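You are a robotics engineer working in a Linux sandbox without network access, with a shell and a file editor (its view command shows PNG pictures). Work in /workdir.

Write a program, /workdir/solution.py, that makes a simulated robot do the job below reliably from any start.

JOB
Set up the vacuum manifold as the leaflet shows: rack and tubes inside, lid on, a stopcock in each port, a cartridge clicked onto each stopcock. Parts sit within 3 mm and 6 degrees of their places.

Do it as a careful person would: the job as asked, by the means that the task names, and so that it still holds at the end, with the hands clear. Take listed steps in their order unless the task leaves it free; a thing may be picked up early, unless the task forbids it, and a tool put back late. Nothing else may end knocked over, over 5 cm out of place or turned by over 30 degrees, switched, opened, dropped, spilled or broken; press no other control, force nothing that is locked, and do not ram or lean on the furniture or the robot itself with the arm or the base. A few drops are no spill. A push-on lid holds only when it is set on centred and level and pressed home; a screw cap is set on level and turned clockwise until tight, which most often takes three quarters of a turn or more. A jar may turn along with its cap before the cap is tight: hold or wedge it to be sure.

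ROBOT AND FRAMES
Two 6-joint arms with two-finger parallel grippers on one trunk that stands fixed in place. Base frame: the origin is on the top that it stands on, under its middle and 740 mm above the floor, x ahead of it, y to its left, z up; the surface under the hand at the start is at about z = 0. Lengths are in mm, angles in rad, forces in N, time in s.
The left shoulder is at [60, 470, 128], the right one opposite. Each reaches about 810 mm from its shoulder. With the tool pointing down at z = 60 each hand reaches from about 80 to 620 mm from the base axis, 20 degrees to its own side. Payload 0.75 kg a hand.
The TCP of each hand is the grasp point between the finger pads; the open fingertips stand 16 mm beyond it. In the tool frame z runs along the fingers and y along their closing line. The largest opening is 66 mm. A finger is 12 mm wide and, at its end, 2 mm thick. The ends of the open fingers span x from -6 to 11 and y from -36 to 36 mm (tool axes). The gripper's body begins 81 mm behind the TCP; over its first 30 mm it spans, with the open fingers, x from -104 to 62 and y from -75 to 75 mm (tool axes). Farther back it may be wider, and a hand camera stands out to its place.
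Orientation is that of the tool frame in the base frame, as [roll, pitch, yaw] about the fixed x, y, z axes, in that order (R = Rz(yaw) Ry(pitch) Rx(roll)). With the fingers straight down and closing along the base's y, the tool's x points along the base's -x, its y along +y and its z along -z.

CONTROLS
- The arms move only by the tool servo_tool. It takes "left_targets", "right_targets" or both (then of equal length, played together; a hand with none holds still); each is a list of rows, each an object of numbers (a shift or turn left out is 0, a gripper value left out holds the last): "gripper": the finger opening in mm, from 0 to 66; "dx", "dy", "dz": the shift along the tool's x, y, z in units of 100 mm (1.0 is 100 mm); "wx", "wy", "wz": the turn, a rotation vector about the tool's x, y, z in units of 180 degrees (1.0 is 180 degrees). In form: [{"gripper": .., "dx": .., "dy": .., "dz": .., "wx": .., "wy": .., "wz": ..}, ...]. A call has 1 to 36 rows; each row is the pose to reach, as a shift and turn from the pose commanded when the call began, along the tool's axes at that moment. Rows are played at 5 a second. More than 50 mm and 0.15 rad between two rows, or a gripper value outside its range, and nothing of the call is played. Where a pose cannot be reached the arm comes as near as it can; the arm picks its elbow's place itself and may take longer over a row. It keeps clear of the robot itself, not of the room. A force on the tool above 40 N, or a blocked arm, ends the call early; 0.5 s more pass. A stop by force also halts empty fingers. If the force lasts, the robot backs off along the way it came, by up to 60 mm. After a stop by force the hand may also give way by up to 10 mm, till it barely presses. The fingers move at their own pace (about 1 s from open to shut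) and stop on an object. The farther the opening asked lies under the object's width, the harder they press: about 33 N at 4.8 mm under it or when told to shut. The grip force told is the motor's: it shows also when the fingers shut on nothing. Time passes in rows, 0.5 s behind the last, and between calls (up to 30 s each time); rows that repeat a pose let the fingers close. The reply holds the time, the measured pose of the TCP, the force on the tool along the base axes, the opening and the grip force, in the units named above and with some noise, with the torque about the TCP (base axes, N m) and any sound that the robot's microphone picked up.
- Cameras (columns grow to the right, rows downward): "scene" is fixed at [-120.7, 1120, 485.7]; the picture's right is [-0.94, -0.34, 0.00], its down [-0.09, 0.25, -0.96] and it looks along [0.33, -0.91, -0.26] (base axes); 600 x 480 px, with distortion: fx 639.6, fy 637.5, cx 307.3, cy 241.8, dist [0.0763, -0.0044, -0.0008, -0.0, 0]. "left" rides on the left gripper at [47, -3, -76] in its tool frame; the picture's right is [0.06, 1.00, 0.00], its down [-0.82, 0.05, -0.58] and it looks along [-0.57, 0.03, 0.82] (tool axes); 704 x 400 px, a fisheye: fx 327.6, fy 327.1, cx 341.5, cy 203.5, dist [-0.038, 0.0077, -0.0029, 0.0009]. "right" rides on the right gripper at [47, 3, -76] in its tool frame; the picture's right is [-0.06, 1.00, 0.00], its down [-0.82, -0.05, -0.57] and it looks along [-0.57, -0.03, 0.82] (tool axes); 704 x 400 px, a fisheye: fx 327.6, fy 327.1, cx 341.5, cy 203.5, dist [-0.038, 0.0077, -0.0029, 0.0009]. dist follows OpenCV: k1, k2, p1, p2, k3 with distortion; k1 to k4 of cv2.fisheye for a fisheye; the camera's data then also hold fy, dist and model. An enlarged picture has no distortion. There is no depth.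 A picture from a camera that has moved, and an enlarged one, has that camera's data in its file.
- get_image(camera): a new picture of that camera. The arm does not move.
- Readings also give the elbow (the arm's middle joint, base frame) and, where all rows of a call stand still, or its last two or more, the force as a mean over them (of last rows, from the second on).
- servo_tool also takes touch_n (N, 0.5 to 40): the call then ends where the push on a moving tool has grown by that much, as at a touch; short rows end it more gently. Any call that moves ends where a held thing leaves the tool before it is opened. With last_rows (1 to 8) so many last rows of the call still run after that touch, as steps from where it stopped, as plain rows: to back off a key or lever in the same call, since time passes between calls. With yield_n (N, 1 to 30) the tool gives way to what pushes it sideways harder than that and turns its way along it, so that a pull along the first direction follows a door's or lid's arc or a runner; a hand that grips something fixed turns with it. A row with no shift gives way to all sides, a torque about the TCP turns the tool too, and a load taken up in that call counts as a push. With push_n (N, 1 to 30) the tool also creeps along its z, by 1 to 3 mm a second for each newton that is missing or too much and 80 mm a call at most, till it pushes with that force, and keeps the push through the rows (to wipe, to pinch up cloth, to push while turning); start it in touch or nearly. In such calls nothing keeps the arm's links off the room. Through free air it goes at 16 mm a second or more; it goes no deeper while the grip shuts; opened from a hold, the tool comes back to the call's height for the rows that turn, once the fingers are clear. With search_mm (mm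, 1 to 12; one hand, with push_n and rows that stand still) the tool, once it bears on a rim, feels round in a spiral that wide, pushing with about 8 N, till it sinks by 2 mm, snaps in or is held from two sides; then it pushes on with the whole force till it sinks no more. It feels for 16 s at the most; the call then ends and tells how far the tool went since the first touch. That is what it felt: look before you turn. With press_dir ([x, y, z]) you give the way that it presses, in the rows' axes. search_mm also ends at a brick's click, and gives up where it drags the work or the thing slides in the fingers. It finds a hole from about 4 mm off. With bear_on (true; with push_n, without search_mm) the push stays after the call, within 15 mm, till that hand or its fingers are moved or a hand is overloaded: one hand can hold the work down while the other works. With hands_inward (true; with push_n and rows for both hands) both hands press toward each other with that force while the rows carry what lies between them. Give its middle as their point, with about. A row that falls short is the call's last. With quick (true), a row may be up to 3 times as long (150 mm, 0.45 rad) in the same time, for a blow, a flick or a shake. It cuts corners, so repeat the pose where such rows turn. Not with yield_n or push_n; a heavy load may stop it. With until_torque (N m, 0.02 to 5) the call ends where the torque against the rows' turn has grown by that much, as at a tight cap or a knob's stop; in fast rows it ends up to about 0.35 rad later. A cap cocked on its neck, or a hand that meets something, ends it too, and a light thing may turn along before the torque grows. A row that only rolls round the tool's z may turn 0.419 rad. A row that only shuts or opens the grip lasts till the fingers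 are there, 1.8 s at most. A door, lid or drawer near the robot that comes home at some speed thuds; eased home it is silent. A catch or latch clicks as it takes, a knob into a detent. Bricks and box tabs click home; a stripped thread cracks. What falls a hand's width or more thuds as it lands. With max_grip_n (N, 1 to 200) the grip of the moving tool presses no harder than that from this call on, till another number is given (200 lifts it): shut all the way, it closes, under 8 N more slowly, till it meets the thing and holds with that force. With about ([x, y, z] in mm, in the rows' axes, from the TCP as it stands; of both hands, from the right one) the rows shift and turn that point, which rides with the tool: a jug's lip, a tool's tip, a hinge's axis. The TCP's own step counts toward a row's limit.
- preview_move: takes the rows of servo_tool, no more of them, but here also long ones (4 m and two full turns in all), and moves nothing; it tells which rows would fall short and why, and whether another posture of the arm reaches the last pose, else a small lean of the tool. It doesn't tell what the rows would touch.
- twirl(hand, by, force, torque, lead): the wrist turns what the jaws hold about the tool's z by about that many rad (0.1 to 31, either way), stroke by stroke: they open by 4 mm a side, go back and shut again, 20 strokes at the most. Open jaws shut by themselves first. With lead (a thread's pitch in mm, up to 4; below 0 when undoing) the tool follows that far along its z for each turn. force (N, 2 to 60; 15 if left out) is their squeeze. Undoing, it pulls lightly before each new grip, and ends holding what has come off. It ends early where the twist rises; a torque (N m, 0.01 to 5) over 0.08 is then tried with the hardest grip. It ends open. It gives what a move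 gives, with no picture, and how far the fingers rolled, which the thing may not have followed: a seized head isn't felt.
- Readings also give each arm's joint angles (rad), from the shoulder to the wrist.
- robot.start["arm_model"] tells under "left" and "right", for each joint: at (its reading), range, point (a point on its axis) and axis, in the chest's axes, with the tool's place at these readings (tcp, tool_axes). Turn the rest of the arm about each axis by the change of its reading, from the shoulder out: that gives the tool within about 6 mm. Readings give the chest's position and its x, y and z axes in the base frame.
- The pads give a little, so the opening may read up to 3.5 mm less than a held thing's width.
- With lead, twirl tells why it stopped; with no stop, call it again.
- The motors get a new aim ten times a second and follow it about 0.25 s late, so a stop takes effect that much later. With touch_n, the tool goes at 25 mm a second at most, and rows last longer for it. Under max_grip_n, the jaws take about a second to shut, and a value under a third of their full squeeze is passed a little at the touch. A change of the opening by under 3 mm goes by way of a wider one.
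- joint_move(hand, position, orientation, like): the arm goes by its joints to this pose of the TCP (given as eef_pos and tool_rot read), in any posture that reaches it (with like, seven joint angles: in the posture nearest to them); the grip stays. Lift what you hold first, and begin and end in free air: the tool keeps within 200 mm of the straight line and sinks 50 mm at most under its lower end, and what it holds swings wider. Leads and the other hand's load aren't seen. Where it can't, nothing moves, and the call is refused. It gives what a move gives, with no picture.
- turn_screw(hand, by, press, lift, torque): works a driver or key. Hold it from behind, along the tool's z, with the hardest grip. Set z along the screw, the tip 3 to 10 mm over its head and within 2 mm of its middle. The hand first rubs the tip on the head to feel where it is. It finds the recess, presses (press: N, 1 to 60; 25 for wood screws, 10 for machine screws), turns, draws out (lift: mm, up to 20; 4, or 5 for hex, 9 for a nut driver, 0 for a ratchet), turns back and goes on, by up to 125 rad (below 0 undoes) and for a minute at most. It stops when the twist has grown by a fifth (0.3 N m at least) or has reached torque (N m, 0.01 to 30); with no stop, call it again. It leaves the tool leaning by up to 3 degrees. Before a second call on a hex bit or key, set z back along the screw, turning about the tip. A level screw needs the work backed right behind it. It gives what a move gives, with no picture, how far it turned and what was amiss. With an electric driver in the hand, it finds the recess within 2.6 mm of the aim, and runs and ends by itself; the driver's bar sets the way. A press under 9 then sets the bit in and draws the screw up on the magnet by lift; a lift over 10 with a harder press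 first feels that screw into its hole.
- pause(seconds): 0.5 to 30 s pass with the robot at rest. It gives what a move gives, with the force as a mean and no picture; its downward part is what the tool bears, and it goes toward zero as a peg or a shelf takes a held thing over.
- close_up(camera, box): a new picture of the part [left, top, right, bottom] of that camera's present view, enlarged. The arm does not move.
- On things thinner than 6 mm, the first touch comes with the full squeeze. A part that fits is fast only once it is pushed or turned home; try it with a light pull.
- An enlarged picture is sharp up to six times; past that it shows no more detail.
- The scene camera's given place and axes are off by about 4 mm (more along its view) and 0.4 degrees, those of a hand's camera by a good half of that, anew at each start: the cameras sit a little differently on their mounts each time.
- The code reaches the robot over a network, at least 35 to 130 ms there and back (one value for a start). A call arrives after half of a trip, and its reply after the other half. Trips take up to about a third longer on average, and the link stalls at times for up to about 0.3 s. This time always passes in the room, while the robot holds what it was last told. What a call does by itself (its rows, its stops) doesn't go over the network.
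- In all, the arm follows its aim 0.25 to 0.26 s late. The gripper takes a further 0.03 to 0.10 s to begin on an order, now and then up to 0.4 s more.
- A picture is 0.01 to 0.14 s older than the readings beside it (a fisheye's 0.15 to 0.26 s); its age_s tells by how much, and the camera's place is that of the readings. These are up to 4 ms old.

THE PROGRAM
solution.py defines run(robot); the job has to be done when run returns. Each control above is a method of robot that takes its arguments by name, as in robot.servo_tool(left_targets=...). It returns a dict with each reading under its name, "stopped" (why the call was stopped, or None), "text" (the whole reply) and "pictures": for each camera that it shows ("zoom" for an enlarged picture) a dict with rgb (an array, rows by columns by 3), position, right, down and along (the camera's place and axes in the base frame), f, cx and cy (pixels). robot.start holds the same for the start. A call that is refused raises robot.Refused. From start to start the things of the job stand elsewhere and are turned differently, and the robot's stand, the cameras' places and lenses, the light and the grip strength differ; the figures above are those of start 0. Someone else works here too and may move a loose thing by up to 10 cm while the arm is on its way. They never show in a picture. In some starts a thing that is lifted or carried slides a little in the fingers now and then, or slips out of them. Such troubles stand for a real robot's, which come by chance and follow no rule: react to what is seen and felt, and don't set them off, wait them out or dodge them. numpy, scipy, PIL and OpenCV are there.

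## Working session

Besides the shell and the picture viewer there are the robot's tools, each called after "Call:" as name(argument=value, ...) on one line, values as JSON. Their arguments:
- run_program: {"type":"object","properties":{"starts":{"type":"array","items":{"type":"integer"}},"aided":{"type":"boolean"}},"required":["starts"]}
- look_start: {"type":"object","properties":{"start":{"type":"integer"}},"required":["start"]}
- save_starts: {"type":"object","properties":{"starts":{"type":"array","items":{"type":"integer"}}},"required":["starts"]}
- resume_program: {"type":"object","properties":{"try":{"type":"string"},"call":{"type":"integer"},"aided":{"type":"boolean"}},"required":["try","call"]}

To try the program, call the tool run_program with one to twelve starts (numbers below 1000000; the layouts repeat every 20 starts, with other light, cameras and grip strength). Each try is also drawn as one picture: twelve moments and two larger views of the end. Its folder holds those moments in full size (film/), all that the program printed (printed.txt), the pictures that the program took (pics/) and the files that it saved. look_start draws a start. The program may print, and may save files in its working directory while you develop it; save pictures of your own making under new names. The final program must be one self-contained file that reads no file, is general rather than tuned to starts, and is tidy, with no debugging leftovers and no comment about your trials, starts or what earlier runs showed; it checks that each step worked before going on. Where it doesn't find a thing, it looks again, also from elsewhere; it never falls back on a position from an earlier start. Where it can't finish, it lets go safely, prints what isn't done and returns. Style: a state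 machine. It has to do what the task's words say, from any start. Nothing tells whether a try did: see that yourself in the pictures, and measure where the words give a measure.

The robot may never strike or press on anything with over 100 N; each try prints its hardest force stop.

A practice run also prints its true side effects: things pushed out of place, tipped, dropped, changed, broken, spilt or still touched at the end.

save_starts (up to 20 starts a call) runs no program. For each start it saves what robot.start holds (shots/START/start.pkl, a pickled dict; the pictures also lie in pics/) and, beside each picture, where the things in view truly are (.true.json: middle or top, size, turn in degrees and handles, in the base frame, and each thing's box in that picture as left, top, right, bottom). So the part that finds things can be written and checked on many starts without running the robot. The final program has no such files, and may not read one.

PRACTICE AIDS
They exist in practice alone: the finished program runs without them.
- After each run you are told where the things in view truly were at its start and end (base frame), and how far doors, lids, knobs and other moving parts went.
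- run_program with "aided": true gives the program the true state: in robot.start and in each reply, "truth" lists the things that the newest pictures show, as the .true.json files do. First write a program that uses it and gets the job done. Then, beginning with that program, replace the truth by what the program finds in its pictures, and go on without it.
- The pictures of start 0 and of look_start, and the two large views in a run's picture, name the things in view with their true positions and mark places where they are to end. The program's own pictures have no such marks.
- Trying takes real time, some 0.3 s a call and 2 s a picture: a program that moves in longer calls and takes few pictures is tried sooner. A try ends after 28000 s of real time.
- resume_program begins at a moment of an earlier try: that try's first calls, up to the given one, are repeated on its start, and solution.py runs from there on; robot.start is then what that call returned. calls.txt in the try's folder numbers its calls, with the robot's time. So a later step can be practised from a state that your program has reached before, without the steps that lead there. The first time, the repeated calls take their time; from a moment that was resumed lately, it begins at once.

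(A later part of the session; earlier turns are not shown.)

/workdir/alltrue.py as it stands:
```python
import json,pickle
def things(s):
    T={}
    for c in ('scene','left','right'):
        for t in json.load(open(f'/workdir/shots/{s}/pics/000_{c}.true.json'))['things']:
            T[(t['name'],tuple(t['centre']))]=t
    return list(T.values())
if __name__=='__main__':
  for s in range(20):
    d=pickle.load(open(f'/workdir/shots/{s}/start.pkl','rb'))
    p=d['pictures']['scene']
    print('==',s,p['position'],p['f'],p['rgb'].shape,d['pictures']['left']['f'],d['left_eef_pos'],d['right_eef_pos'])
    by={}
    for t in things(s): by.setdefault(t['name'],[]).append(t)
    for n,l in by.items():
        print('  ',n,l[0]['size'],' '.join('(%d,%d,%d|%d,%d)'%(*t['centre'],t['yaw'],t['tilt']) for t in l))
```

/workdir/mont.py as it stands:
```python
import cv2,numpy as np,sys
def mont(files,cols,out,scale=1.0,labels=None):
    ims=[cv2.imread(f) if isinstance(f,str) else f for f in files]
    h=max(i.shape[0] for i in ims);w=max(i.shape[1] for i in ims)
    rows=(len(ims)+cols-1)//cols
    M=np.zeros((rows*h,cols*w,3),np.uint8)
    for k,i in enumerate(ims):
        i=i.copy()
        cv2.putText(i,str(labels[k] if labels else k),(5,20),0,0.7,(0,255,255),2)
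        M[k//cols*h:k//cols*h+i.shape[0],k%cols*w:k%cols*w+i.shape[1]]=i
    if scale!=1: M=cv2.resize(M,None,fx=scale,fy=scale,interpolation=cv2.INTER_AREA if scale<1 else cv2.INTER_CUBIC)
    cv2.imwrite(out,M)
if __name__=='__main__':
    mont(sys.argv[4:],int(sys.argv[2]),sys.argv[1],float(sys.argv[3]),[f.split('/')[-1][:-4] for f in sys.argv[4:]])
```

```bash
cd /workdir; cat src/g_*.py src/h_*.py src/i_*.py
```

```text
# ---------------------------------------------------------------- keeping clear

ROOM = [Block((-900, -900, -99), (999, 999, 0)), Block((-900, -900, 0), (999, -598, 2000)),
        Block((738, -900, 0), (999, 999, 2000)), *POLE,
        *(solid for x, y, _ in SHOULDERS.values() for solid in (
            post(112, 0, 22, at=(x, y)), post(72, 0, 170, at=(x, y)), slab(70, 60, 0, 80, at=(x - 120, y))))]
ELSEWHERE = {'left': Block((-900, -900, 0), (999, -330, 2000)), 'right': Block((-900, 330, 0), (999, 999, 2000))}
LIMBS = ((1, Rod((0, 0, 0), (0, 0, 300), 30)), (2, Rod((0, 0, 0), (0, 0, 270), 20)))
BALLS = np.array([  # frame, x, y, z, radius
    *((6, 0, y, -85, 29) for y in (-54, -18, 18, 54)), (6, 47, 0, -78, 21), (6, -88, 0, -122, 29), (6, -55, 0, -125, 29),
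    (6, 0, 0, -130, 40), (6, 0, 0, -165, 38), (6, 0, 0, -200, 38), *((2, 0, 0, z, 34) for z in range(50, 300, 50)),
    (2, 0, 0, 0, 55), *((1, 0, 0, z, 32) for z in (150, 200, 250, 300))], float)


@lru_cache(64)
def finger_balls(gap):
    back = np.array([1, 4, 8, 13, 20, 30, 42, 58])
    return np.array([(6, 3.45 - .1 * d + across * (5 + .3 * d - r), side * (gap / 2 + .07 * d + r), 16 - d, r)
                     for d, r in zip(back, .8 + .2 * back) for across in (-1, 0, 1) for side in (-1, 1)])


@lru_cache(None)
def lattice(box):
    return grid(*(np.linspace(a, b, int((b - a) / 25) + 2) for a, b in zip(*box.corners[[0, -1]])))


def clearance(arm, q, gap, skip=(), load=None):
    """For each set of joint angles: the room round the arm and its load (30 at most), and their lowest height."""
    balls = np.r_[BALLS, finger_balls(gap)]
    if load:
        balls = np.r_[balls, [(6, *point, 0) for point in carry(load.local, lattice(load.box))]]
    F = frames(arm.side, q)
    points = np.concatenate([carry(F[i], balls[balls[:, 0] == i, 1:4]) for i in (6, 2, 1)], 1)
    radii = np.concatenate([balls[balls[:, 0] == i, 4] for i in (6, 2, 1)])
    lowest = (points[..., 2] - radii)[:, :-4].min(1)
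    room = np.full(points.shape[:2], 30.)
    for i, limb in LIMBS:
        hand = carry(inverse(F[i]), points[:, :7]).reshape(-1, 3)
        room[:, :7] = np.minimum(room[:, :7], limb.distance(hand).reshape(-1, 7) - radii[:7] + 12)
    points, radii, room = points.reshape(-1, 3), np.tile(radii, len(q)), room.ravel()
    groups = [(np.eye(4), solid, [solid]) for solid in ROOM + [ELSEWHERE[arm.side]]]
    groups += [(thing.pose, thing.box, thing.solids) for thing in arm.world.things
               if thing not in skip and not isinstance(thing.parent, Arm)]
    reach = np.ascontiguousarray(np.r_[points.T - radii, -points.T - radii])
    for T, box, solids in groups:
        corners = carry(T, box.corners)
        near = np.flatnonzero((reach < np.r_[corners.max(0), -corners.min(0)][:, None] + 30).all(0))
        local = carry(inverse(T), points[near])
        for solid in solids if len(near) else ():
            if not (isinstance(solid, Rod) and solid.length < .1):
                room[near] = np.minimum(room[near], solid.distance(local) - radii[near])
    return np.c_[room.reshape(len(q), -1).min(1), lowest]


def route(arm, goal, care=1.):
    """A clear joint path to the goal, or None; near its ends it needs little more room than they have."""
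    ends = np.array([arm.q, goal])
    T, rooms = frames(arm.side, ends)[6], clearance(arm, ends, arm.gap, load=arm.held)

    def roomy(q):
        away = norm(frames(arm.side, q)[6, :, None, :3, 3] - T[:, :3, 3])
        wanted = np.minimum((rooms - 1 / care + care * away[..., None] * (.08, .35)).min(1), (18 * care, arm.world.clutter * care))
        return (clearance(arm, q, arm.gap, load=arm.held) > wanted).all(1)

    @lru_cache(None)
    def clear(i, j):
        return roomy(dense(arm.side, stops[[i, j]], 12, .1)).all()

    shifts = [pose(up * Z - back * end[:3, 2]) @ end for end in T for up, back in grid((0, 50, 120, 200), (0, 70, 150))[1:]]
    raised = [np.r_[q[0], lean, elbow, q[3:]] for q in ends for lean, elbow in ((-.3, 1.5), (-.1, .9), (q[1] - .4, q[2]))]
    stops = np.r_[joints(arm.side, np.array(shifts)), raised, RANDOM.normal(np.linspace(*ends, 20) - (0, .4, 0, 0, 0, 0), .3)]
    stops = stops[within(stops)]
    stops = np.r_[ends, stops[roomy(stops)]] if len(stops) else ends
    lengths = norm((stops[:, None] - stops) * (2, 2, 2, 1, 1, .5)) + .1
    for _ in range(120):
        before, way = dijkstra(lengths, indices=1, return_predecessors=True)[1], [0]
        while way[-1] not in (1, -9999):
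            way.append(before[way[-1]])
        if way[-1] != 1:
            break
        legs = sorted(zip(way, way[1:]), key=min)
        blocked = next((leg for leg in legs if not clear(*sorted(leg))), None)
        if blocked is None:
            return stops[way[1:]]
        lengths[blocked] = lengths[blocked[::-1]] = np.inf
    return None


def viewpoints(arm, targets, distance, yaws, tilts, aside):
    """Joint angles at which the camera has the targets that far away, and that far aside of the tool's z."""
    T = pointing(yaws, tilts)
    T[:, :3, 3] = targets - place(T, arm.mount[:3, 3] + distance * np.array([-np.sin(aside), 0, np.cos(aside)]))
    q = joints(arm.side, T)
    q = q[within(q)]
    return q[(clearance(arm, q, OPEN, load=arm.held) > (20, arm.world.clutter)).all(1)] if len(q) else q


# ---------------------------------------------------------------- going about and looking

class Hands:
    """Both arms, of which one works at a time."""

    def __init__(self, robot):
        self.world = World()
        self.arms = [Arm(self.world, robot, side) for side in SHOULDERS]
        self.examined = []
        self.cells = grid(np.arange(0, 730, 35), np.arange(-570, 500, 35), [15])
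        self.unseen = np.exp(-((self.cells[:, 0] - 330) / 500) ** 2 - ((self.cells[:, 1] + 50) / 600) ** 2)

    def park(self, arm):
        q = joints(arm.side, pose((300, SHOULDERS[arm.side][1], 330)) @ pointing(0, 0))
        if norm(arm.q - q) > .1:
            self.go(arm, [q], False)

    def go(self, arm, goals, alone=True):
        """Takes the arm to the first of these joint angles that it finds a way to."""
        if alone:
            self.park(next(other for other in self.arms if other is not arm))
        for care, q in itertools.product((1, .6, .3), goals):
            path = route(arm, q, care) if np.isfinite(q).all() else None
            if path is not None:
                return arm.follow(path)
        raise Trouble(f'no clear way for the {arm.side} arm')

    def sight(self, arm, q, points, near=560):
        """How well each point would show from these joint angles, from 0 to 1; it should be that near."""
        T = frames(arm.side, q)[6]
        C = T @ arm.lens.local
        seen = carry(inverse(C), points)
        shows = (np.abs(arm.fisheye(seen) - arm.extent / 2).max(1) < arm.extent[1] / 2 - 15) & (seen[:, 2] > 60)
        in_front = [(T, jaws(arm.gap), -4), (T @ arm.held.local, arm.held.solids, 0)] if arm.held else [(T, jaws(OPEN), -4)]
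        for W, solids, shrink in in_front:
            shows &= first_hit(solids, place(inverse(W), C[:3, 3]), carry(inverse(W), points), shrink) > 1
        shows[shows] = ~self.world.hidden(C[:3, 3], points[shows], arm.held)
        return shows * np.clip(1.3 * unit(C[:3, 3] - points)[:, 2], 0, 1) * np.minimum(near / norm(seen), 1) ** 2

    def visit(self, targets, distance, worth):
        """Goes to the view of one of the targets that is worth most for the way to it."""
        options = []
        for arm in [arm for arm in self.arms if arm.held] or self.arms:
            q = viewpoints(arm, targets[RANDOM.integers(len(targets), size=500)], distance,
                           RANDOM.uniform(-np.pi, np.pi, 500), RANDOM.uniform(-55, 35, 500) * DEG, 22 * DEG)
            options += [(worth(arm, q) / (8 + norm(q - arm.q)), arm, q) for q in q[:30] if norm(q - arm.q) > .3]
        if not options:
            raise Trouble('no view can be reached')
        options.sort(key=lambda option: -option[0])
        arm = options[0][1]
        self.go(arm, [q for _, other, q in options if other is arm][:3])
        if not arm.held and arm.gap < OPEN - 5:
            arm.grip(OPEN)
        return arm

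    def view(self, points, distance):
        """A picture of the points from about that far."""
        arm = self.visit(points.mean(0)[None], distance, lambda arm, q: self.sight(arm, q, points, distance).sum())
        return arm.close_up(points, 45)

    def glance(self, arm, T, points):
        """Goes to a place near the tool pose T from which the points show past what the hand holds."""
        q = joints(arm.side, nudged(T, scatter(spread((50, 50, 20), 12), 200) + np.r_[35 * Z, 0 * Z]))
        q = q[within(q) & (norm(q - arm.q) > .3)]
        q = q[clearance(arm, q, arm.gap, load=arm.held)[:, 0] > 14][:40] if len(q) else q
        home = joints(arm.side, T)
        self.go(arm, sorted(q, key=lambda q: -self.sight(arm, q, points, 220).sum() / (2 + norm(q - home)))[:3])

    def survey(self):
        """Looks from high up at what has been seen least."""
        targets = self.cells[RANDOM.choice(len(self.cells), 100, p=self.unseen / self.unseen.sum())]
        distance = 520 if self.world.clutter > 200 else RANDOM.uniform(330, 480)
        arm = self.visit(targets, distance, lambda arm, q: self.unseen @ self.sight(arm, q, self.cells))
        self.unseen *= 1 - .8 * self.sight(arm, arm.q, self.cells)
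        self.scan(arm)

    def scan(self, arm):
        """Searches all that the camera has in view."""
        picture = arm.close_up([place(arm.lens.pose, Z)], 200)
        self.world.update(picture, (), 900, [kind for kind in BIG if not self.world.missing(kind)])
        self.world.discover(picture)

    def lose(self, thing):
        """The next surveys are to look first round where it was."""
        self.unseen += self.unseen.sum() / 3 * np.exp(-(norm(self.cells[:, :2] - thing.middle[:2]) / 110) ** 2)
        self.examined.clear()
        self.world.lose(thing)

    def examine(self, hint):
        """Goes near a hint and enlarges it, and the others that show well from there."""
        world = self.world
        self.examined.append(hint.at)
        points = np.array([hint.at] + [other.at for other in world.hints])
        arm = self.visit(points[:1], 280, lambda arm, q: (lambda s: s[0] * (3 + s.sum()))(self.sight(arm, q, points, 300)))
        for other in [hint] + world.hints:
            if any(other is left for left in world.hints) and self.sight(arm, arm.q, other.at[None], 300)[0] > .45:
                world.update(arm.close_up([other.at], 75), (), 380)


# ---------------------------------------------------------------- grasps and seats

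Move = namedtuple('Move', 'cost arm part grip width opening seat goal')
ALL_ROUND = range(0, 360, 10)
GRIPS = {  # width, headings, cost; the gripped point's height and how far the fingertips reach past it; tilts
    'rack': [(13.6, (0, 180), 0, [(84, 9)], (0, 15, 28, 40)), (15.6, (90, 270), 1, [(84, 9)], (0, 15, 28, 40))],
    'lid': [(32, (0, 180), 0, [(30, 9), (32, 6)], (0, 15, 28, 40)), (16, (90, 270), 2, [(37, 4)], (0, 15))],
    'tube': [(16, ALL_ROUND, 0, [(80, 9), (80, 3)], (0, 15, 30, 45, 60))],
    'stopcock': [(12.4, ALL_ROUND, 0, [(29, 11), (32, 5.5), (31, 3), (31, 1.5)], (0, 15, 30, 45, 60, 75))],
    'cartridge': [(15.6, ALL_ROUND, 0, [(48, 9), (48, 5.5), (48, 3), (36, 9)], (35, 45, 55, 65, 78))]}
BACK, HOVER = 70, 18  # how far from the grasp, and how far over the seat's mouth, the hand first looks


class Seat:
    """A place for a part on its owner; a final one is where the leaflet shows it."""

    def __init__(self, owner, local, depth, final):
        self.owner, self.local, self.depth, self.final = owner, local, depth, final

    @property
    def pose(self):
        return self.owner.pose @ self.local


def grips(kind, W, width, headings, spots, tilts):
    """Tool poses in the part's frame, by sort and heading, with their costs; W is the part's pose."""
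    sorts = np.array([(height, reach, tilt * DEG) for height, reach in spots for tilt in np.union1d(tilts, np.negative(tilts))])
    height, reach, tilt = sorts.T[..., None]
    level = heading(W[2]) if W[2, 2] < .9 else 0  # on a lying part the fingers close level
    G = (pose(height[..., None] * Z) @ pointing(level + np.array(headings) * DEG, tilt)
         @ pose((reach[..., None] - 16) * Z - 3 * X))
    corners = np.concatenate([solid.corners for solid in SHAPES[kind]])
    corners = carry(inverse(G), np.r_[corners[norm(corners[:, :2]) > width / 2 + .1], [-99 * Z]]).reshape(-1, 3)
    swept = fingers(width + (.6 if kind in BIG else -1.2), 64, (-27, 0, 23, 36), (-3, 0, 10, 12))
    touch = np.min([finger.distance(corners - 1.5 * Z) for finger in swept], 0).reshape(*G.shape[:2], -1).min(2) < 0
    return G, np.where(touch, np.inf, 8 / (reach + 1) + tilt ** 2)


def strain(arm, T, rise, gap, part, cost):
    """Adds to the cost how awkward each tool pose is; the arm has to reach it, above it and behind it."""
    q = joints(arm.side, T)
    ok = np.isfinite(cost) & within(q) & within(joints(arm.side, pose(rise * Z) @ T)) & within(joints(arm.side, T @ pose(-45 * Z)))
    out = np.full(cost.shape, np.inf)
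    if ok.any():
        room = clearance(arm, q[ok], gap, (part,))[:, 0]
        margin = np.minimum(q[ok] - LOWEST, HIGHEST - q[ok])
        out[ok] = (cost[ok] + np.where(room > .6, 6 / np.clip(room, .6, 8), np.inf)
                   + 4 * np.maximum(.35 - margin, 0).sum(1))
    return out


def passable(arm, T, shift, gap, part):
    """Whether the tool can go straight from T by that shift."""
    q = joints(arm.side, pose(np.linspace(0, shift, 9)) @ T)
    return within(q).all() and np.abs(np.diff(q, axis=0)).max() < .4 and clearance(arm, q, gap, (part,))[:, 0].min() > .3


def placings(arm, part, G, width, seat, cost):
    """The tool poses at the seat for these grips, with their costs; a slanting view shows both tip and seat."""
    T = seat.pose @ G
    sight = unit(place(T, 16 * Z) - place(T, arm.mount[:3, 3]))
    unseen = place(inverse(G), 0 * Z)[..., 0] > 30
    return T, strain(arm, T, seat.depth + HOVER, width + 6, part, cost + 6 * (norm(sight[..., :2]) - .5) ** 2 + 3 * unseen)


def insertable(arm, T, width, part, seat):
    return passable(arm, T, (seat.depth + HOVER) * Z, width, part) and passable(arm, T, -45 * T[:3, 2], width + 6, part)


def spins(part, seat):
    """Whether the part may sit there at any heading that its grips allow."""
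    return not (seat.final and part.kind == 'stopcock')


def lift_of(part):
    return max(part.seat.depth + 12 if part.seat else 0, 45)


def plan(arm, part, W, seats, spare, whim):
    """The arm's best move of the part from pose W to each seat that it can take it to.

    The fingers open spare mm wider than the part; whim lets chance into the choice of the grip.
    """
    options = []
    for width, headings, extra, spots, tilts in GRIPS[part.kind]:
        G, cost = grips(part.kind, W, width, headings, spots, tilts)
        slant = np.abs((W @ G)[..., 2, 1]) * (W[2, 2] < .9)
        cost = np.where(slant < .4, cost + extra + 8 * slant + whim * RANDOM.random(cost.shape), np.inf)
        options.append((width, G, strain(arm, W @ G, lift_of(part), width + spare, part, cost)))
    for seat in seats:
        moves = []
        for width, G, pick in options:
            free, usable = spins(part, seat), np.isfinite(pick)
            T, put = placings(arm, part, G, width, seat, np.where(usable | (free & usable.any(1)[:, None]), 0, np.inf))
            for _ in range(25):
                total = pick + (put.min(1, keepdims=True) if free else put)
                i, j = np.unravel_index(total.argmin(), total.shape)
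                k, start = put[i].argmin() if free else j, W @ G[i, j]
                if not np.isfinite(total[i, j]):
                    break
                if not (passable(arm, start, -BACK * start[:3, 2], width + spare, part)
                        and passable(arm, start, lift_of(part) * Z, width, part)):
                    pick[i, j] = np.inf
                elif not insertable(arm, T[i, k], width, part, seat):
                    put[i, k] = np.inf
                else:
                    goal = seat.local @ G[i, k] @ inverse(G[i, j])
                    moves.append(Move(total[i, j], arm, part, G[i, j], width, width + spare, seat, goal))
                    break
        if moves:
            yield min(moves, key=lambda move: move.cost)


def replan(move, seats):
    """The move as it can be finished with the part as it now sits in the fingers, or None."""
    arm, part = move.arm, move.part
    for seat in seats:
        turns = [0] if not spins(part, seat) else (0, 180) if part.kind in BIG else ALL_ROUND
        G = turned(Z, np.array(turns) * DEG) @ inverse(part.local)
        T, cost = placings(arm, part, G, move.width, seat, .3 * norm(joints(arm.side, seat.pose @ G) - arm.q))
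        for k in np.argsort(cost)[:12]:
            if np.isfinite(cost[k]) and insertable(arm, T[k], move.width, part, seat):
                return move._replace(seat=seat, goal=seat.local @ G[k] @ part.local)
    return None


def home(part, seat):
    """The rightly seated pose on the seat's owner that is nearest to the part's; a clicked one rights its owner too."""
    spin = heading((inverse(seat.local) @ part.seen_from(seat.owner)[0])[:3, 0])
    spin = np.pi * round(spin / np.pi) if part.kind in BIG else spin * spins(part, seat)
    righted = inverse(seat.owner.local) @ seat.owner.seat.local if part.clicked and seat.owner.seat else np.eye(4)
    return righted @ seat.local @ turned(Z, spin)


def misfit(part, seat):
    """How far the part is off its seat, as a share of the 3 mm and 6 degrees allowed."""
    middle = pose(part.box.corners.mean(0))
    step = between(home(part, seat) @ middle, part.seen_from(seat.owner)[0] @ middle)
    return max(norm(step[:3]) / 3, norm(step[3:]) / (6 * DEG))


class Planner:
    """Knows the seats, and chooses what goes where."""

    def __init__(self, world, arms):
        self.world, self.arms, self.places, self.shifted, self.whim = world, arms, {}, [], 0

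    def seats(self, kind, table=SEATS):
        """All seats for that kind, or all its stations."""
        name, spots, depth = table.get(kind, (None, (), 0))
        owners = [owner for owner in self.world.all(name) if name not in SEATS or (owner.seat and owner.seat.final)]
        for owner in owners:
            turn = np.pi * (name == 'lid' and owner.local[0, 0] < 0) * Z  # the handles go to the tank's front
            self.places.setdefault((owner, kind), [Seat(owner, pose(at, turn), depth, table is SEATS) for at in spots])
        return [seat for owner in owners for seat in self.places[owner, kind]]

    def free(self, kind, table=SEATS):
        return [seat for seat in self.seats(kind, table) if all(part.seat is not seat for part in self.world.things)]

    def take_stock(self):
        """Notes which parts stand in a station, and which have left their seats."""
        for part in self.world.things:
            if part.seat and (part.seat.owner not in self.world.things or misfit(part, part.seat) > 6):
                part.seat, part.clicked = None, False
            if not part.seat:
                part.seat = next((seat for seat in self.free(part.kind, STATIONS) if misfit(part, seat) < 3), None)

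    def spots(self, part):
        """Open places on the table to put the part down, those between the arms first; a small one is laid."""
        rest = pose(.5 * Z) if part.kind in BIG else pose((-part.box.size / 2, 0, 9.5), 90 * DEG * Y)
        T = pose(RANDOM.uniform((80, -400, 0), (600, 400, 0), (600, 3)), np.outer(RANDOM.uniform(-np.pi, np.pi, 600), Z)) @ rest
        points = carry(T, lattice(part.box)).reshape(-1, 3)
        room = np.min([solid.distance(points) for solid in ROOM[1:]] + [
            thing.distance(points) for thing in self.world.things if thing is not part], 0).reshape(len(T), -1).min(1)
        order = np.argsort(np.abs(T[:, 1, 3]) / 4 - np.minimum(room, 80) + RANDOM.uniform(0, 60, len(T)))
        return [Seat(self.world.table, T[i], 0, False) for i in order[room[order] > 22][:20]]

    def moves(self, part, seats, W=None):
        """The best move to each of the seats that can be reached, the cheapest first."""
        for spare in (10, 5):
            moves = [move for arm in self.arms for move in plan(arm, part, part.pose if W is None else W, seats, spare, self.whim)]
            if moves:
                break
        return sorted(moves, key=lambda move: move.cost)

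    def relay(self, part, seat):
        """A move to a place from which the part can go on to the seat."""
        for places in self.free(part.kind, STATIONS), self.spots(part) * (part.kind != 'tube'):
            for move in self.moves(part, places)[:8]:
                if self.moves(part, [seat], move.seat.owner.pose @ move.goal):
                    return move
        for other in self.world.all('tube') * (part.kind == 'tube'):  # a seated tube moves on and leaves its hole
            if other.seat and other.seat.final and other not in self.shifted:
                for move in self.moves(other, [seat]):
                    self.shifted.append(other)
                    return move
        return None

    def next_move(self, kind):
        """Pairs the loose parts with the free seats, and begins with the hardest pair."""
        seats = self.free(kind)
        loose = [part for part in self.world.all(kind) if not (part.seat and part.seat.final)]
        direct = {(part, move.seat): move for part in loose for move in self.moves(part, seats)[::-1]}
        costs = np.array([[direct[part, seat].cost if (part, seat) in direct else 99 for seat in seats] for part in loose])

        def hardness(pair):
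            move = direct.get(pair)
            return move.cost + norm(move.seat.pose[:3, 3] - SHOULDERS[move.arm.side]) / 20 if move else 999

        for pair in sorted(((loose[i], seats[j]) for i, j in zip(*linear_sum_assignment(costs))), key=hardness, reverse=True):
            move = direct.get(pair) or self.relay(*pair)
            if move:
                return move
        for part in RANDOM.permutation(loose):
            for move in self.moves(part, self.free(kind, STATIONS) * (not part.seat)) or self.moves(part, self.spots(part)):
                return move
        return None
```

```bash
cd /workdir; cat src/j_*.py; cat dv.py see.py dry.py
```

```text
# ---------------------------------------------------------------- the job

WEIGHTS = {'rack': 1.2, 'lid': 2.}
PRESSES = {'lid': 18, 'stopcock': 14, 'cartridge': 16}
LIMITS = (.62, .75, .9, np.inf)  # the misfit that is let pass, by how often the part has been righted


class Job:
    """The state machine: each state is a method that returns the next one."""

    def __init__(self, robot):
        self.robot, self.hands = robot, Hands(robot)
        self.world, self.arms = self.hands.world, self.hands.arms
        self.planner, self.count = Planner(self.world, self.arms), Counter()
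        self.move, self.origin, self.free_height, self.stopping = None, None, 0, False

    def step(self, state):
        try:
            return state()
        except (Trouble, self.robot.Refused, ValueError) as trouble:
            print(f'{state.__name__}: {trouble}')
            if self.tries(('trouble', self.progress()), 16):
                return self.recover
            return self.give_up if self.tries('last steps', 6) else self.report

    def tries(self, what, most):
        """Counts a try, and tells whether it is still allowed."""
        self.count[what] += 1
        return self.count[what] <= most

    def seated(self, *kinds):
        return [part for part in self.world.things if part.kind in kinds and part.seat and part.seat.final]

    def progress(self):
        return len(self.seated(*SEATS))

    def amiss(self, part):
        """Whether a seated part should be righted."""
        unclicked = part.kind == 'cartridge' and not part.clicked
        return unclicked or misfit(part, part.seat) > LIMITS[min(self.count['right', part], 3)]

    def aim(self, height, aside=(0, 0)):
        """The tool's pose that holds the part that high over its seat."""
        return self.move.seat.owner.pose @ pose((*aside, height)) @ self.move.goal @ inverse(self.move.part.local)

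    def astray(self):
        """The step from the part's goal to where it is, in the axes of the seat's owner."""
        return between(self.move.goal, self.move.part.seen_from(self.move.seat.owner)[0])

    def mouth(self):
        """Points round the opening of the seat."""
        seat, part = self.move.seat, self.move.part
        if part.kind in BIG and seat.final:
            return carry(seat.owner.pose, grid((-114, -57, 0, 57, 114), (-48, 48), (15, 122)))
        return carry(seat.pose @ pose(seat.depth * Z), grid((-24, -8, 8, 24), (-16, 0, 16), (-10, 1)))

    def look(self, margin=30, seat=False):
        """Looks at the part, and at its seat too if told; returns the things seen."""
        arm, part = self.move.arm, self.move.part
        points, chief = (np.r_[part.corners, self.mouth()], (part, self.move.seat.owner)) if seat else (part.corners, (part,))
        return self.world.update(arm.close_up(points, margin), chief)

    def holding(self):
        return -5 < self.move.arm.gap - self.move.width < 3

    # ------------------------------------------------------------ finding the things

    def begin(self):
        for arm in self.arms:
            arm.wake()
            self.hands.park(arm)
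        return self.survey

    def survey(self):
        self.hands.survey()
        if self.world.clutter > 110:
            if (any(map(self.world.missing, BIG)) or self.hands.unseen.sum() > 55) and self.tries('survey', 25):
                return self.survey
            self.world.clutter = 110
        return self.search

    def search(self):
        def visits(hint):
            return sum(norm(hint.at - at) < 40 for at in self.hands.examined)

        hints = [hint for hint in self.world.hints if visits(hint) < 3 and self.world.missing(hint.kind)]
        if not hints:
            return self.choose
        self.hands.examine(min(hints, key=lambda hint: 1000 * visits(hint) + norm(hint.at - self.arms[1].pose[:3, 3])))
        return self.search

    def inspect(self):
        """Views what has been put together so far."""
        shut = self.seated('lid')
        parts = self.seated('lid', 'stopcock', 'cartridge') if shut else self.seated('rack', 'tube')
        points = np.concatenate([carry(part.pose, part.box.corners[1::2] + Z) for part in parts or self.world.all('tank')])
        self.world.update(self.hands.view(points, 270), parts + self.world.all('tank'), 400)
        return self.choose

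    # ------------------------------------------------------------ choosing the next move

    def choose(self):
        world, planner, progress = self.world, self.planner, self.progress()
        self.move, planner.whim = None, 1.5 * self.count['trouble', progress]
        if self.stopping or not self.tries(('choose', progress), 70):
            return self.finish
        planner.take_stock()
        covered = self.seated('rack', 'tube') * len(self.seated('lid')) + [part.seat.owner for part in self.seated('cartridge')]
        for kind in SEATS:
            for part in self.seated(kind):
                if part not in covered and self.amiss(part):
                    self.move = next(iter(planner.moves(part, [part.seat])), None)
                    if self.move:
                        return self.approach
                    self.count['right', part] += 1
            free, owner = planner.free(kind), SEATS[kind][0]
            if world.missing(owner) or (free and world.missing(kind)):
                if self.tries(('survey', progress), 3 if len(world.all(kind)) > len(self.seated(kind)) and kind not in BIG else 25):
                    return self.survey
                if kind in BIG or len(world.all(kind)) == len(self.seated(kind)):
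                    return self.finish
            if free and kind in BIG and self.tries(('inspect', kind), 2):
                return self.inspect
            if free:
                self.move = planner.next_move(kind)
                if not self.move:
                    raise Trouble(f'no way to move a {kind}')
                return self.approach
        return self.inspect if self.tries(('inspect', None), 2) else self.finish

    # ------------------------------------------------------------ taking a part

    def approach(self):
        arm, part = self.move.arm, self.move.part
        before = part.pose
        self.hands.go(arm, [joints(arm.side, before @ self.move.grip @ pose(-BACK * Z))])
        if clearance(arm, arm.q[None], OPEN)[0, 0] > 5:
            arm.grip(OPEN)
        if part not in self.look(40) and part not in self.look(90):
            return self.miss
        change = between(before, part.pose)
        if norm(change[:3]) > 9 or norm(change[3:]) > 9 * DEG or (part.seat is self.move.seat and not self.amiss(part)):
            return self.choose
        arm.grip(self.move.opening)
        return self.close_in

    def miss(self):
        """The part does not show where it should: it is looked for from elsewhere."""
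        part = self.move.part
        if part not in self.world.update(self.hands.view(carry(part.pose, part.box.corners * 1.3), 240), [part], 400):
            self.hands.lose(part)
        raise Trouble(f'the {part.kind} did not show where it was')

    def close_in(self):
        arm, part = self.move.arm, self.move.part
        arm.glide(part.pose @ self.move.grip @ pose(-25 * Z), 6)
        if part not in self.look() and part not in self.look(70) and part.misses:
            raise Trouble(f'the {part.kind} is not in front of the fingers')
        return self.grasp

    def grasp(self):
        arm, part, grip = self.move.arm, self.move.part, self.move.grip
        arm.glide(part.pose @ grip, 2.5)
        arm.grip(0)
        if not self.holding():
            part.blur(loosely(part.kind, part.local, 3, 200 / part.box.size))
            raise Trouble(f'the fingers missed the {part.kind}')
        self.origin = part.seat or Seat(self.world.table, part.pose, 0, False)
        self.free_height, self.count['jam'], arm.clicked = part.pose[2, 3] + lift_of(part), 0, False
        arm.held, arm.push = part, WEIGHTS.get(part.kind, 0) * Z
        part.attach(arm, loosely(part.kind, inverse(grip), 1.3, 130 / part.box.size))
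        ends = (place(grip, 10 * Z)[2] + np.array([[-8], [8]])) * grip[2, :3]  # the fingers centre these points of its axis
        slope = np.c_[[Y, Y], np.cross(ends, Y)]
        part.observe(arm, inverse(grip), slope.T @ slope / .4 ** 2)
        if part.seat is not self.move.seat:
            return self.lift
        self.count['right', part] += 1
        self.look(15, True)
        return self.right

    def lift(self):
        arm, part = self.move.arm, self.move.part
        arm.push = WEIGHTS.get(part.kind, 0) * Z
        arm.glide(pose(max(self.free_height - part.pose[2, 3], 0) * Z) @ arm.pose, 3)
        part.seat = None
        if not self.holding():
            raise Trouble(f'the {part.kind} slipped out')
        if part not in self.look(15):
            part.blur(loosely(part.kind, part.local, 2, 400 / part.box.size))
            self.look(50)
        return self.carry

    # ------------------------------------------------------------ seating it

    def carry(self):
        arm, part, planner = self.move.arm, self.move.part, self.planner
        wanted = [self.move.seat] + planner.free(part.kind) if self.count['jam'] < 9 and not self.stopping else []
        self.move = replan(self.move, wanted + planner.free(part.kind, STATIONS) + [self.origin] + planner.spots(part)) or self.move
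        seat, seen = self.move.seat, []
        for glances in (2 * (part.kind in BIG) or self.count['jam'] > 0, 1):
            for _ in range(glances * (seat.depth > 0)):
                self.hands.glance(arm, self.aim(seat.depth + HOVER), self.mouth())
                seen += self.world.update(arm.close_up(self.mouth(), 30), [seat.owner])
            if part.kind in BIG and seat.final and seat.owner not in seen and seat.owner.misses:
                return self.find_owner
            self.hands.go(arm, [joints(arm.side, self.aim(seat.depth + HOVER))])
            seen += self.look(15, True)
            if seat.owner in seen or not seat.depth:
                break
        return self.align if seat.depth else self.lay

    def find_owner(self):
        owner = self.move.seat.owner
        self.hands.lose(owner)
        while self.world.missing(owner.kind) and self.tries('find owner', 12):
            self.hands.survey()
        if self.world.missing(owner.kind):
            return self.give_up
        return self.carry

    def lay(self):
        self.move.arm.glide(self.aim(0), 2.5, 0)
        return self.release

    def align(self):
        arm, seat = self.move.arm, self.move.seat
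        arm.push = WEIGHTS.get(self.move.part.kind, 0) * Z
        self.free_height, arm.clicked = seat.pose[2, 3] + seat.depth + 12, False
        arm.glide(self.aim(seat.depth + 9), 2.5)
        self.look(8, True)
        return self.insert

    def insert(self):
        """Goes in by up to 10 mm, and on only if the part has passed the rim; later tries feel round a little."""
        arm, seat = self.move.arm, self.move.seat
        aside = RANDOM.normal(0, .8 * (self.count['jam'] > 1), 2)
        arm.glide(self.aim(seat.depth + 4, aside), 1.5)
        arm.glide(self.aim(max(seat.depth - 10, 0), aside), 1.3, 0)
        if seat.depth > 20:
            if self.astray()[2] > seat.depth - 4:
                arm.press(5)
                arm.ease()
            if self.astray()[2] > seat.depth - 3:
                return self.jammed
            arm.glide(self.aim(0), 3, 0)
        return self.press

    def right(self):
        """Shifts and turns a part that is in its seat."""
        part, seat = self.move.part, self.move.seat
        self.move = self.move._replace(goal=home(part, seat))
        self.move.arm.glide(self.aim(0), 1, 0)
        if part.clicked:
            seat.owner.blur(spread(.3, (1.5, 1.5, 4)))
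        return self.press

    def press(self):
        arm, part, seat = self.move.arm, self.move.part, self.move.seat
        snaps, arm.push = seat.final and part.kind == 'cartridge', 0 * Z
        arm.press(PRESSES.get(part.kind, 4) if seat.final and not part.clicked else 4)
        if snaps and not (arm.clicked or part.clicked):
            arm.press(5)
        arm.ease()
        part.clicked |= snaps and arm.clicked
        self.look(8, True)
        if not part.clicked and self.astray()[2] > (2 if snaps else 3):
            return self.jammed
        part.clicked = snaps and (part.clicked or not self.tries(('silent', part), 1))
        if seat.final and not snaps and misfit(part, seat) > .5 and self.tries(('in hand', part), 2):
            return self.right
        return self.release

    def jammed(self):
        """The part bears on something: most times a new look from close by will do."""
        self.count['jam'] += 1
        print(f'the {self.move.part.kind} did not go in')
        if not self.count['jam'] % 3:
            raise Trouble('taking it out for a new approach')
        if self.astray()[2] < self.move.seat.depth - 10:
            self.move.arm.glide(pose((self.free_height - self.move.part.pose[2, 3]) * Z) @ self.move.arm.pose, 3)
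        return self.align

    def release(self):
        arm, part, seat = self.move.arm, self.move.part, self.move.seat
        arm.push = 0 * Z
        arm.grip(self.move.width + 6)
        arm.held, part.seat = None, seat if seat.depth else None
        part.attach(seat.owner, loosely(part.kind, self.move.goal, 1, 60 / part.box.size) * (1 if seat.depth else 9))
        if part.clicked:
            part.reset(seat.owner, seat.local @ turned(Z, heading(part.local[:3, 0])), spread(.2, (.4, .4, 0)))
        arm.glide(arm.pose @ pose(-45 * Z), 4)
        return self.check

    def check(self):
        part, seat = self.move.part, self.move.seat
        if part not in self.look(15, True) and part not in self.look(60, True) and (part.misses or not seat.depth):
            return self.miss
        return self.choose

    # ------------------------------------------------------------ trouble, and the end

    def recover(self):
        arm = self.move.arm if self.move else None
        if arm and arm.held:
            arm.grip(0)
            if self.holding():
                self.count['jam'] += self.count['trouble', self.progress()] > 4
                return self.release if arm.held.clicked else self.lift
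            return self.dropped
        move, self.move = self.move, None
        if move and (arm.gap < move.width or move.part.distance(arm.pose[None, :3, 3]) < 30):
            arm.grip(move.opening)
            arm.glide(arm.pose @ pose(-45 * Z), 4)
        return self.search if self.world.clutter == 110 else self.survey

    def dropped(self):
        """The part has left the fingers: if it was over its seat or its old place, it is looked for there first."""
        arm, part = self.move.arm, self.move.part
        arm.held, arm.push = None, 0 * Z
        under = [seat for seat in (self.move.seat, self.origin) if norm((part.pose - seat.pose)[:2, 3]) < 8]
        if not under:
            self.hands.lose(part)
            return self.recover
        seat = under[0]
        part.reset(seat.owner, home(part, seat), loosely(part.kind, seat.local, 3, 300 / part.box.size))
        part.seat = seat if seat.depth else None
        arm.grip(self.move.opening)
        arm.glide(arm.pose @ pose(-45 * Z), 4)
        return self.miss

    def give_up(self):
        """What is held is put back; then nothing more is begun."""
        self.stopping = True
        if self.move and self.move.arm.held and self.count['last steps'] < 4:
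            return self.recover
        if self.move and self.move.arm.held:
            return self.set_down
        return self.finish

    def set_down(self):
        """Lowers the part straight onto what is under it."""
        arm = self.move.arm
        for _ in range(30):
            before = arm.pose[2, 3]
            arm.glide(pose(-15 * Z) @ arm.pose, 2, 0)
            if arm.pose[2, 3] > before - 6:
                break
        self.move = self.move._replace(seat=Seat(self.world.table, self.move.part.pose, 0, False))
        return self.release

    def finish(self):
        for arm in self.arms:
            self.hands.park(arm)
        return self.report

    def report(self):
        for kind in SEATS:
            done = [part for part in self.seated(kind) if misfit(part, part.seat) < 1 and (part.clicked or kind != 'cartridge')]
            if len(done) < COUNTS[kind]:
                print(f'not done: {COUNTS[kind] - len(done)} of {COUNTS[kind]} {kind}(s) not seen in place')
import json,pickle,glob,sys,time
for _f in sorted(glob.glob('/workdir/src/[a-y]_*.py')): exec(compile(open(_f).read(),_f,'exec'))
from mont import mont
import lib
np.set_printoptions(precision=2,suppress=True,linewidth=200)
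def load(f):
    p=json.load(open(f[:-4]+'.json'));p['rgb']=cv2.imread(f)[...,::-1].copy();return p
def edger(solids,pic,px=5):
    return lambda M: outline(solids,inverse(M)[:3,3],max(px*norm(M[:3,3])/pic.f,.3))
def overlay(rgb,pic,items,k=1.,crop=False,gamma=1):
    img=(255*(rgb[...,::-1]/255.)**gamma).astype(np.uint8);img=cv2.resize(img,None,fx=k,fy=k,interpolation=cv2.INTER_CUBIC if k>1 else cv2.INTER_AREA);al=[]
    for it in items:
        solids,M=it[:2];col=it[2] if len(it)>2 else (0,255,0)
        P=outline(solids,inverse(M)[:3,3],max(5*norm(M[:3,3])/pic.f/k,.2))[0];u=pic.pixels(carry(M,P));u=(u[pic.shows(u)]+.5)*k-.5;al.append(u)
        for p in u: cv2.circle(img,(int(p[0]*16),int(p[1]*16)),10,col,-1,cv2.LINE_AA,4)
    if crop and len(np.concatenate(al)):
        u=np.concatenate(al);a=np.maximum(u.min(0)-25,0).astype(int);b=(u.max(0)+25).astype(int);img=img[a[1]:b[1],a[0]:b[0]]
    return img
def shape(make,p0,views,iters=4,prior=.05,verbose=False):
    "views: dicts pic,M,S,(M0),(args); joint refinement of shape parameters"
    from scipy.spatial import cKDTree
    p=np.array(p0,float)
    for it in range(iters):
        A=np.eye(len(p))*prior;b=prior*(np.array(p0)-p)
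        for v in views:
            pic=v['pic'];mk=lambda p:make(*p,**v.get('args',{}));sol=mk(p);M0=v.get('M0',v['M'])
            F=Fit(pic,edger(sol,pic),v['M'],M0,v['S'],(6,3,2))
            if not F.count: continue
            M=v['M']=F.M;v['fit']=F;eye=inverse(M)[:3,3]
            P,T,S,C=edger(sol,pic)(M);Q=carry(M,P);at=pic.pixels(Q);k=pic.shows(at);P,T,S,C,Q,at=P[k],T[k],S[k],C[k],Q[k],at[k]
            al=unit(pic.pixels(carry(M,P+.1*T))-at);n=al[:,::-1]*[-1,1];n*=np.sign(((pic.pixels(carry(M,P+.1*S))-at)*n).sum(1))[:,None]
            off,st=Fit.peaks(pic,at,al,n,C,8);sg=3 if it<iters-2 else 1.5;w=st/(1+(off/sg)**2)**2;j=w.argmax(1);r=np.arange(len(P));w=w[r,j];e=off[r,j]
            sl=np.c_[n,-(n*Q[:,:2]).sum(1)/Q[:,2]]*pic.f/Q[:,2:];J=np.c_[sl,np.cross(Q-M[:3,3],sl)];Js=[]
            def cloud(sol):
                E=[x for s in sol for x in s.edges(eye,.25)];return np.concatenate([x[0] for x in E]),np.concatenate([x[1] for x in E])
            for i in range(len(p)):
                pp=p.copy();pp[i]+=.1;Pc,Tc=cloud(mk(pp));jj=cKDTree(Pc).query(P)[1];d=Pc[jj]-P;d-=(d*Tc[jj]).sum(1)[:,None]*Tc[jj];d[norm(d)>.4]=0;d[norm(d)<.006]=0
                Js.append(((d@M[:3,:3].T)*sl).sum(1)/.1)
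            Js=np.array(Js).T;W=w*.15;Si=np.linalg.inv(v['S']);Hi=np.linalg.inv((J.T*W)@J+Si);B=(Js.T*W)@J
            A+=(Js.T*W)@Js-B@Hi@B.T;b+=(Js.T*W)@e-B@Hi@((J.T*W)@e-Si@between(M0,M))
        p+=np.linalg.solve(A,b)
        if verbose: print(p)
    return p,np.sqrt(np.diag(np.linalg.inv(A)))
class Fake:
    def __init__(s,st): s.start=pickle.load(open(f'/workdir/shots/{st%20}/start.pkl','rb'))
COL={'tank':(0,255,0),'rack':(0,255,255),'lid':(0,0,255),'tube tray':(255,0,255),'parts tray':(255,255,0),'tube':(0,128,255),'stopcock':(255,0,0),'cartridge':(0,0,255),'leaflet':(0,200,0),'fingertips':(0,255,0)}
def draw(rgb,pic,w,k=1.,gamma=.8,only=None):
    img=(255*(rgb[...,::-1]/255.)**gamma).astype(np.uint8);img=cv2.resize(img,None,fx=k,fy=k,interpolation=cv2.INTER_CUBIC if k>1 else cv2.INTER_AREA)
    for t in w.things:
        M=t.seen_from(pic.arm.lens)[0]
        if M[2,3]<20 or (only and t.kind not in only) or w.share(pic,t.kind,M,t)==0: continue
        P=w.edges(pic,t.kind,t)(M)[0];u=pic.pixels(carry(M,P));u=(u[pic.shows(u)]+.5)*k-.5
        for p in u[::1 if k>.8 else 2]: cv2.circle(img,(int(p[0]*16),int(p[1]*16)),10,COL[t.kind],-1,cv2.LINE_AA,4)
    return img
import copyreg,os
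class Recorder:
    "dev only: saves the world before each picture is used, so that the vision can be replayed offline"
    def __init__(s,h,root=None):
        s.n=0;os.makedirs('st',exist_ok=True);s.root=root or h
        Recorder.me=s
    def save(s,name,obj):
        class P(pickle.Pickler):
            def persistent_id(self,o): return 'robot' if hasattr(o,'servo_tool') else None
        with open(f'st/{name}.pkl','wb') as f: P(f).dump(obj)
def restore(f,robot=None):
    class U(pickle.Unpickler):
        def persistent_load(self,i): return robot
    out=U(open(f,'rb')).load()
    for t in (out[0] if isinstance(out,tuple) else out).world.nodes:
        if isinstance(t,Thing): t.solids,t.box=SHAPES[t.kind],bounds(t.kind)
    return out
_develop=Arm.develop
def _dev(self,data):
    r=getattr(Recorder,'me',None)
    if r: r.save(f'p{r.n:03d}',(r.root,self));r.n+=1
    return _develop(self,data)
Arm.develop=_dev
def shot(run,i):
    "the state just before picture i, and that picture"
    root,a=restore(f'/workdir/runs/{run}/st/p{i:03d}.pkl');p=load(sorted(glob.glob(f'/workdir/runs/{run}/pics/*zoom.png'))[i-len(glob.glob(f'/workdir/runs/{run}/st/p*.pkl'))])
    return root,a,p,a.develop(p)
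from harness import *
def see(run,ii,cols=3,k=.85,raw=False):
    fs=[]
    for i in ii:
        job,a,p,pic=shot(run,i);w=job.world
        if not raw: w.update(pic)
        f=f'/tmp/o{len(fs):02d}.png';cv2.imwrite(f,draw(p['rgb'],pic,w,k));fs.append(f)
    mont(fs,cols,'v/a.png',1,[str(i) for i in ii])
if __name__=='__main__':
    ii=[int(x) for x in sys.argv[2].split(',')];see(sys.argv[1],ii,min(len(ii),3 if len(ii)<7 else 4),.85 if len(ii)<7 else .64,len(sys.argv)>3)
"ideal motion, true poses: tests planner, routes and the state logic"
from dv import *
import dv,traceback
from alltrue import things
NMS={'vacuum tank':'tank','collection rack':'rack','manifold lid':'lid','collection tube':'tube','stopcock':'stopcock','extraction cartridge':'cartridge'}
class R(Fake):
    class Refused(Exception): pass
def follow(s,path,*a,**k): s.reading=np.array(path[-1])-s.local;Dry.moves+=1
def grip(s,g): s.gap=g if g else Dry.job.move.width-1.5
def press(s,f): s.clicked=True
Arm.follow,Arm.grip,Arm.press,Arm.ease,Arm.wake=follow,grip,press,lambda s:0,lambda s:0
Arm.close_up=lambda s,*a:None
World.update=lambda s,p,chief=(),*a:list(chief)
class Dry: moves=0
def scatter_parts(w,kind,n,rng,lying=.8):
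    for _ in range(n):
        while 1:
            lie=rng.random()<lying;xy=rng.uniform((40,-470),(590,200));yaw=rng.uniform(-np.pi,np.pi)
            if kind=='cartridge': T=turned(Y,88.3*DEG)@pose(-37*Z);z=8.9
            elif lie: T=turned(Y,90*DEG)@turned(Z,rng.choice([0,np.pi,0,np.pi,-np.pi/2])+rng.normal(0,.2))@pose(-18.5*Z);z=6.4
            else: T=np.eye(4);z=0
            T=pose((*xy,z),yaw*Z)@T;c=carry(T,bounds(kind).corners);c=np.r_[c,[c.mean(0)]]
            if min(t.distance(c).min() if t.kind!='leaflet' else t.distance(c).min()-10 for t in w.things)>12 and min(s.distance(c).min() for s in ROOM[1:])>15 and norm(xy)<680: break
        w.add(kind,None,T,spread(.1,.1))
def layout(s):
    "kind,pose list: found in a run if there is one, else from the truth"
    f=f'/workdir/worlds/{s%20}.pkl'
    if os.path.exists(f): return pickle.load(open(f,'rb'))
    out=[]
    for t in things(s%20):
        k=NMS[t['name']];Rm=turned(Z,t['yaw']*DEG)@turned(Y,t['tilt']*DEG);out.append((k,pose(t['centre'])@Rm@pose(-bounds(k).corners.mean(0)*(k=='tank',k in('tank','stopcock'),1))))
    L=[T for k,T in out if k=='lid'][0];out.append(('parts tray',pose((L[0,3]+105,L[1,3],0))))
    tb=np.array([T for k,T in out if k=='tube']);out.append(('tube tray',pose((*tb[:,:2,3].mean(0),0),(heading(tb[0,:3,0])+np.pi/2)*Z)@pose((-61,0,0))))
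    tank=[T for k,T in out if k=='tank'][0]
    if tank[0,3]<400: out.append(('leaflet',pose((510,-10,0),-np.pi/2*Z)))
    return out
def build(s):
    job=Dry.job=Job(R(s));w=job.world;rng=np.random.default_rng(s)
    for k,T in layout(s):
        if s<20 or k not in('stopcock','cartridge'): w.add(k,None,T,spread(.1,.1))
    scatter_parts(w,'stopcock',6-len(w.all('stopcock')),rng,.5);scatter_parts(w,'cartridge',6-len(w.all('cartridge')),rng)
    w.clutter=110
    for a in job.arms: a.reading=joints(a.side,pose((300,SHOULDERS[a.side][1],330))@pointing(0,0))
    return job
def dry(s,verbose=False):
    job=build(s);state=job.choose;o=[];t0=time.process_time();dv.print=lambda m:o.append('!'+m.split(':')[0]+'('+m.split(': ')[-1][:22]+')')
    n=0
    while state:
        name=state.__name__
        def wrapped(state=state):
            try: return state()
            except Trouble: raise
            except Exception: print(traceback.format_exc());raise SystemExit
        wrapped.__name__=name
        state=job.step(wrapped);m=job.move
        if name=='choose' and m:
            o.append(f"{m.part.kind[0].upper() if m.part.pose[2,2]>.9 else m.part.kind[0]}{m.arm.side[0]}{m.cost:.0f}"+('' if m.seat.final else '>st' if m.seat.depth else '>tb')+('>sh' if m.part.seat and m.part.seat.final else ''))
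        if sum(x[0]=='!' for x in o)>3: break
    ok=job.progress()==20
    print(s,'OK' if ok else 'FAIL',round(time.process_time()-t0),' '.join(o if verbose else [x for x in o if '>' in x or x[0]=='!']),*([] if ok else [(t.kind[0],*t.middle.round().astype(int).tolist()) for t in job.world.things if t.kind in SEATS and not(t.seat and t.seat.final)]),flush=True)
    return job
if __name__=='__main__':
    for s in sys.argv[1:]:
        if s!='v': dry(int(s),'v' in sys.argv)
```

```bash
cd /workdir; mkdir -p worlds; for n in 100 101 102 103 104 105 107 108; do cp runs/032_start$n/world.pkl worlds/$((n%20)).pkl; grep FOUND runs/032_start$n/log.txt; done; cut -c1-190 runs/032_start100/log.txt | tail -40
```

```text
FOUND [1, 1, 1, 1, 1, 1, 6, 5, 6]
FOUND [1, 1, 1, 1, 1, 1, 6, 5, 6]
FOUND [1, 1, 1, 1, 1, 1, 6, 5, 6]
FOUND [1, 1, 1, 1, 1, 1, 6, 5, 6]
FOUND [1, 1, 1, 1, 1, 1, 6, 6, 6]
FOUND [1, 1, 1, 1, 0, 1, 6, 4, 5]
FOUND [1, 1, 1, 1, 1, 1, 6, 6, 6]
FOUND [1, 1, 1, 1, 1, 1, 6, 5, 5]
c267 p88 654s choose == tube at (289.9 35.0 64.5) left cost 2.5 tilt 0 seat (-22.0 0.0 4.0) 
c267 p88 659s approach (0.2 0.5 71.6)(-0.1 0.2 0.2) gap 65.8 tank+8 rack+10 tube+9 tube+9
c270 p89 659s choose 
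c270 p89 663s inspect tank+8 rack+9 tube+9 tube+9 tube+9 tube+9 tube+9 tube+9 cartr+7
c272 p90 663s choose 
c272 p90 667s inspect leafl+9 tT+9 tank+8 rack+10 tube+9 tube+9 tube+8 tube+9 tube+9 tube+8
c274 p91 667s choose == lid at (199.8 -276.8 22.1) right cost 2.6 tilt 0 seat (0.0 0.0 114.0) 
c274 p91 681s approach (0.9 1.7 69.2)(-0.7 0.1 -0.7) gap 41.9 pT+9 tank+8 lid+9
c279 p92 684s close_in (0.4 0.4 24.5)(0.1 0.0 -0.1) gap 41.9 pT+9 tank+8 lid+9 rack-5(c0.7l0.6s0) stopc+9
c281 p93 689s grasp (-0.7 0.0 0.2)(-0.0 -0.2 -0.1) gap 31.6 
c283 p93 694s lift (0.3 0.0 0.3)(-0.2 -0.1 -0.1) gap 31.6 lid*+9 pT-5(c0.5l0.4s1) tank+7 rack+7 cartr+9
c285 p94 707s carry (-1.3 -1.4 24.3)(-0.3 0.0 -0.0) cpu5 lid*+8 leafl+7 tank+9 lid*+8 leafl+6 tank-4(c0.4l0.2s0) lid*+8 leafl+6
c291 p97 710s align (-1.3 -0.4 13.8)(-0.1 -0.1 0.1) lid*+8 leafl+7 cartr+9
c293 p98 718s insert (0.1 -0.4 1.5)(-0.1 0.2 0.2) 
c295 p98 722s press (-1.4 -0.2 1.1)(-0.2 0.5 0.1) lid*+8 leafl+7 cartr+9 stopc+7
c298 p99 727s right (0.4 -0.2 0.8)(-0.1 0.1 0.1) 
c299 p99 731s press (-0.9 -0.2 1.0)(-0.2 0.2 0.1) lid*+7 leafl+7 cartr+9 stopc+8
c302 p100 737s release (1.2 0.1 2.0)(-0.2 -0.2 0.1) 
Traceback (most recent call last):
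  File "/workdir/harness.py", line 42, in wrapped
    try: return state()
                ~~~~~^^
  File "/workdir/src/j_job.py", line 298, in check
    if part not in self.look(15, True) and part not in self.look(60, True) and (part.misses or not seat.depth):
                   ~~~~~~~~~^^^^^^^^^^
  File "/workdir/src/j_job.py", line 63, in look
    return self.world.update(arm.close_up(points, margin), chief)
           ~~~~~~~~~~~~~~~~~^^^^^^^^^^^^^^^^^^^^^^^^^^^^^^^^^^^^^
  File "/workdir/src/f_world.py", line 149, in update
    return seen + self.spot(picture)
                  ~~~~~~~~~^^^^^^^^^
  File "/workdir/src/f_world.py", line 258, in spot
    if not picture.shows(picture.pixels(place(back, hint.at))) or self.hidden(eye, hint.at[None])[0]]
           ~~~~~~~~~~~~~^^^^^^^^^^^^^^^^^^^^^^^^^^^^^^^^^^^^^^
  File "/workdir/src/c_vis.py", line 61, in shows
    return self.free[np.clip(pixels[..., 1], 0, rows - 1).astype(int), np.clip(pixels[..., 0], 0, columns - 1).astype(int)]
           ~~~~~~~~~^^^^^^^^^^^^^^^^^^^^^^^^^^^^^^^^^^^^^^^^^^^^^^^^^^^^^^^^^^^^^^^^^^^^^^^^^^^^^^^^^^^^^^^^^^^^^^^^^^^^^^^
IndexError: index -9223372036854775808 is out of bounds for axis 0 with size 704

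c304 p100 737s check (1.2 0.1 2.0)(-0.2 -0.2 0.1) 
```

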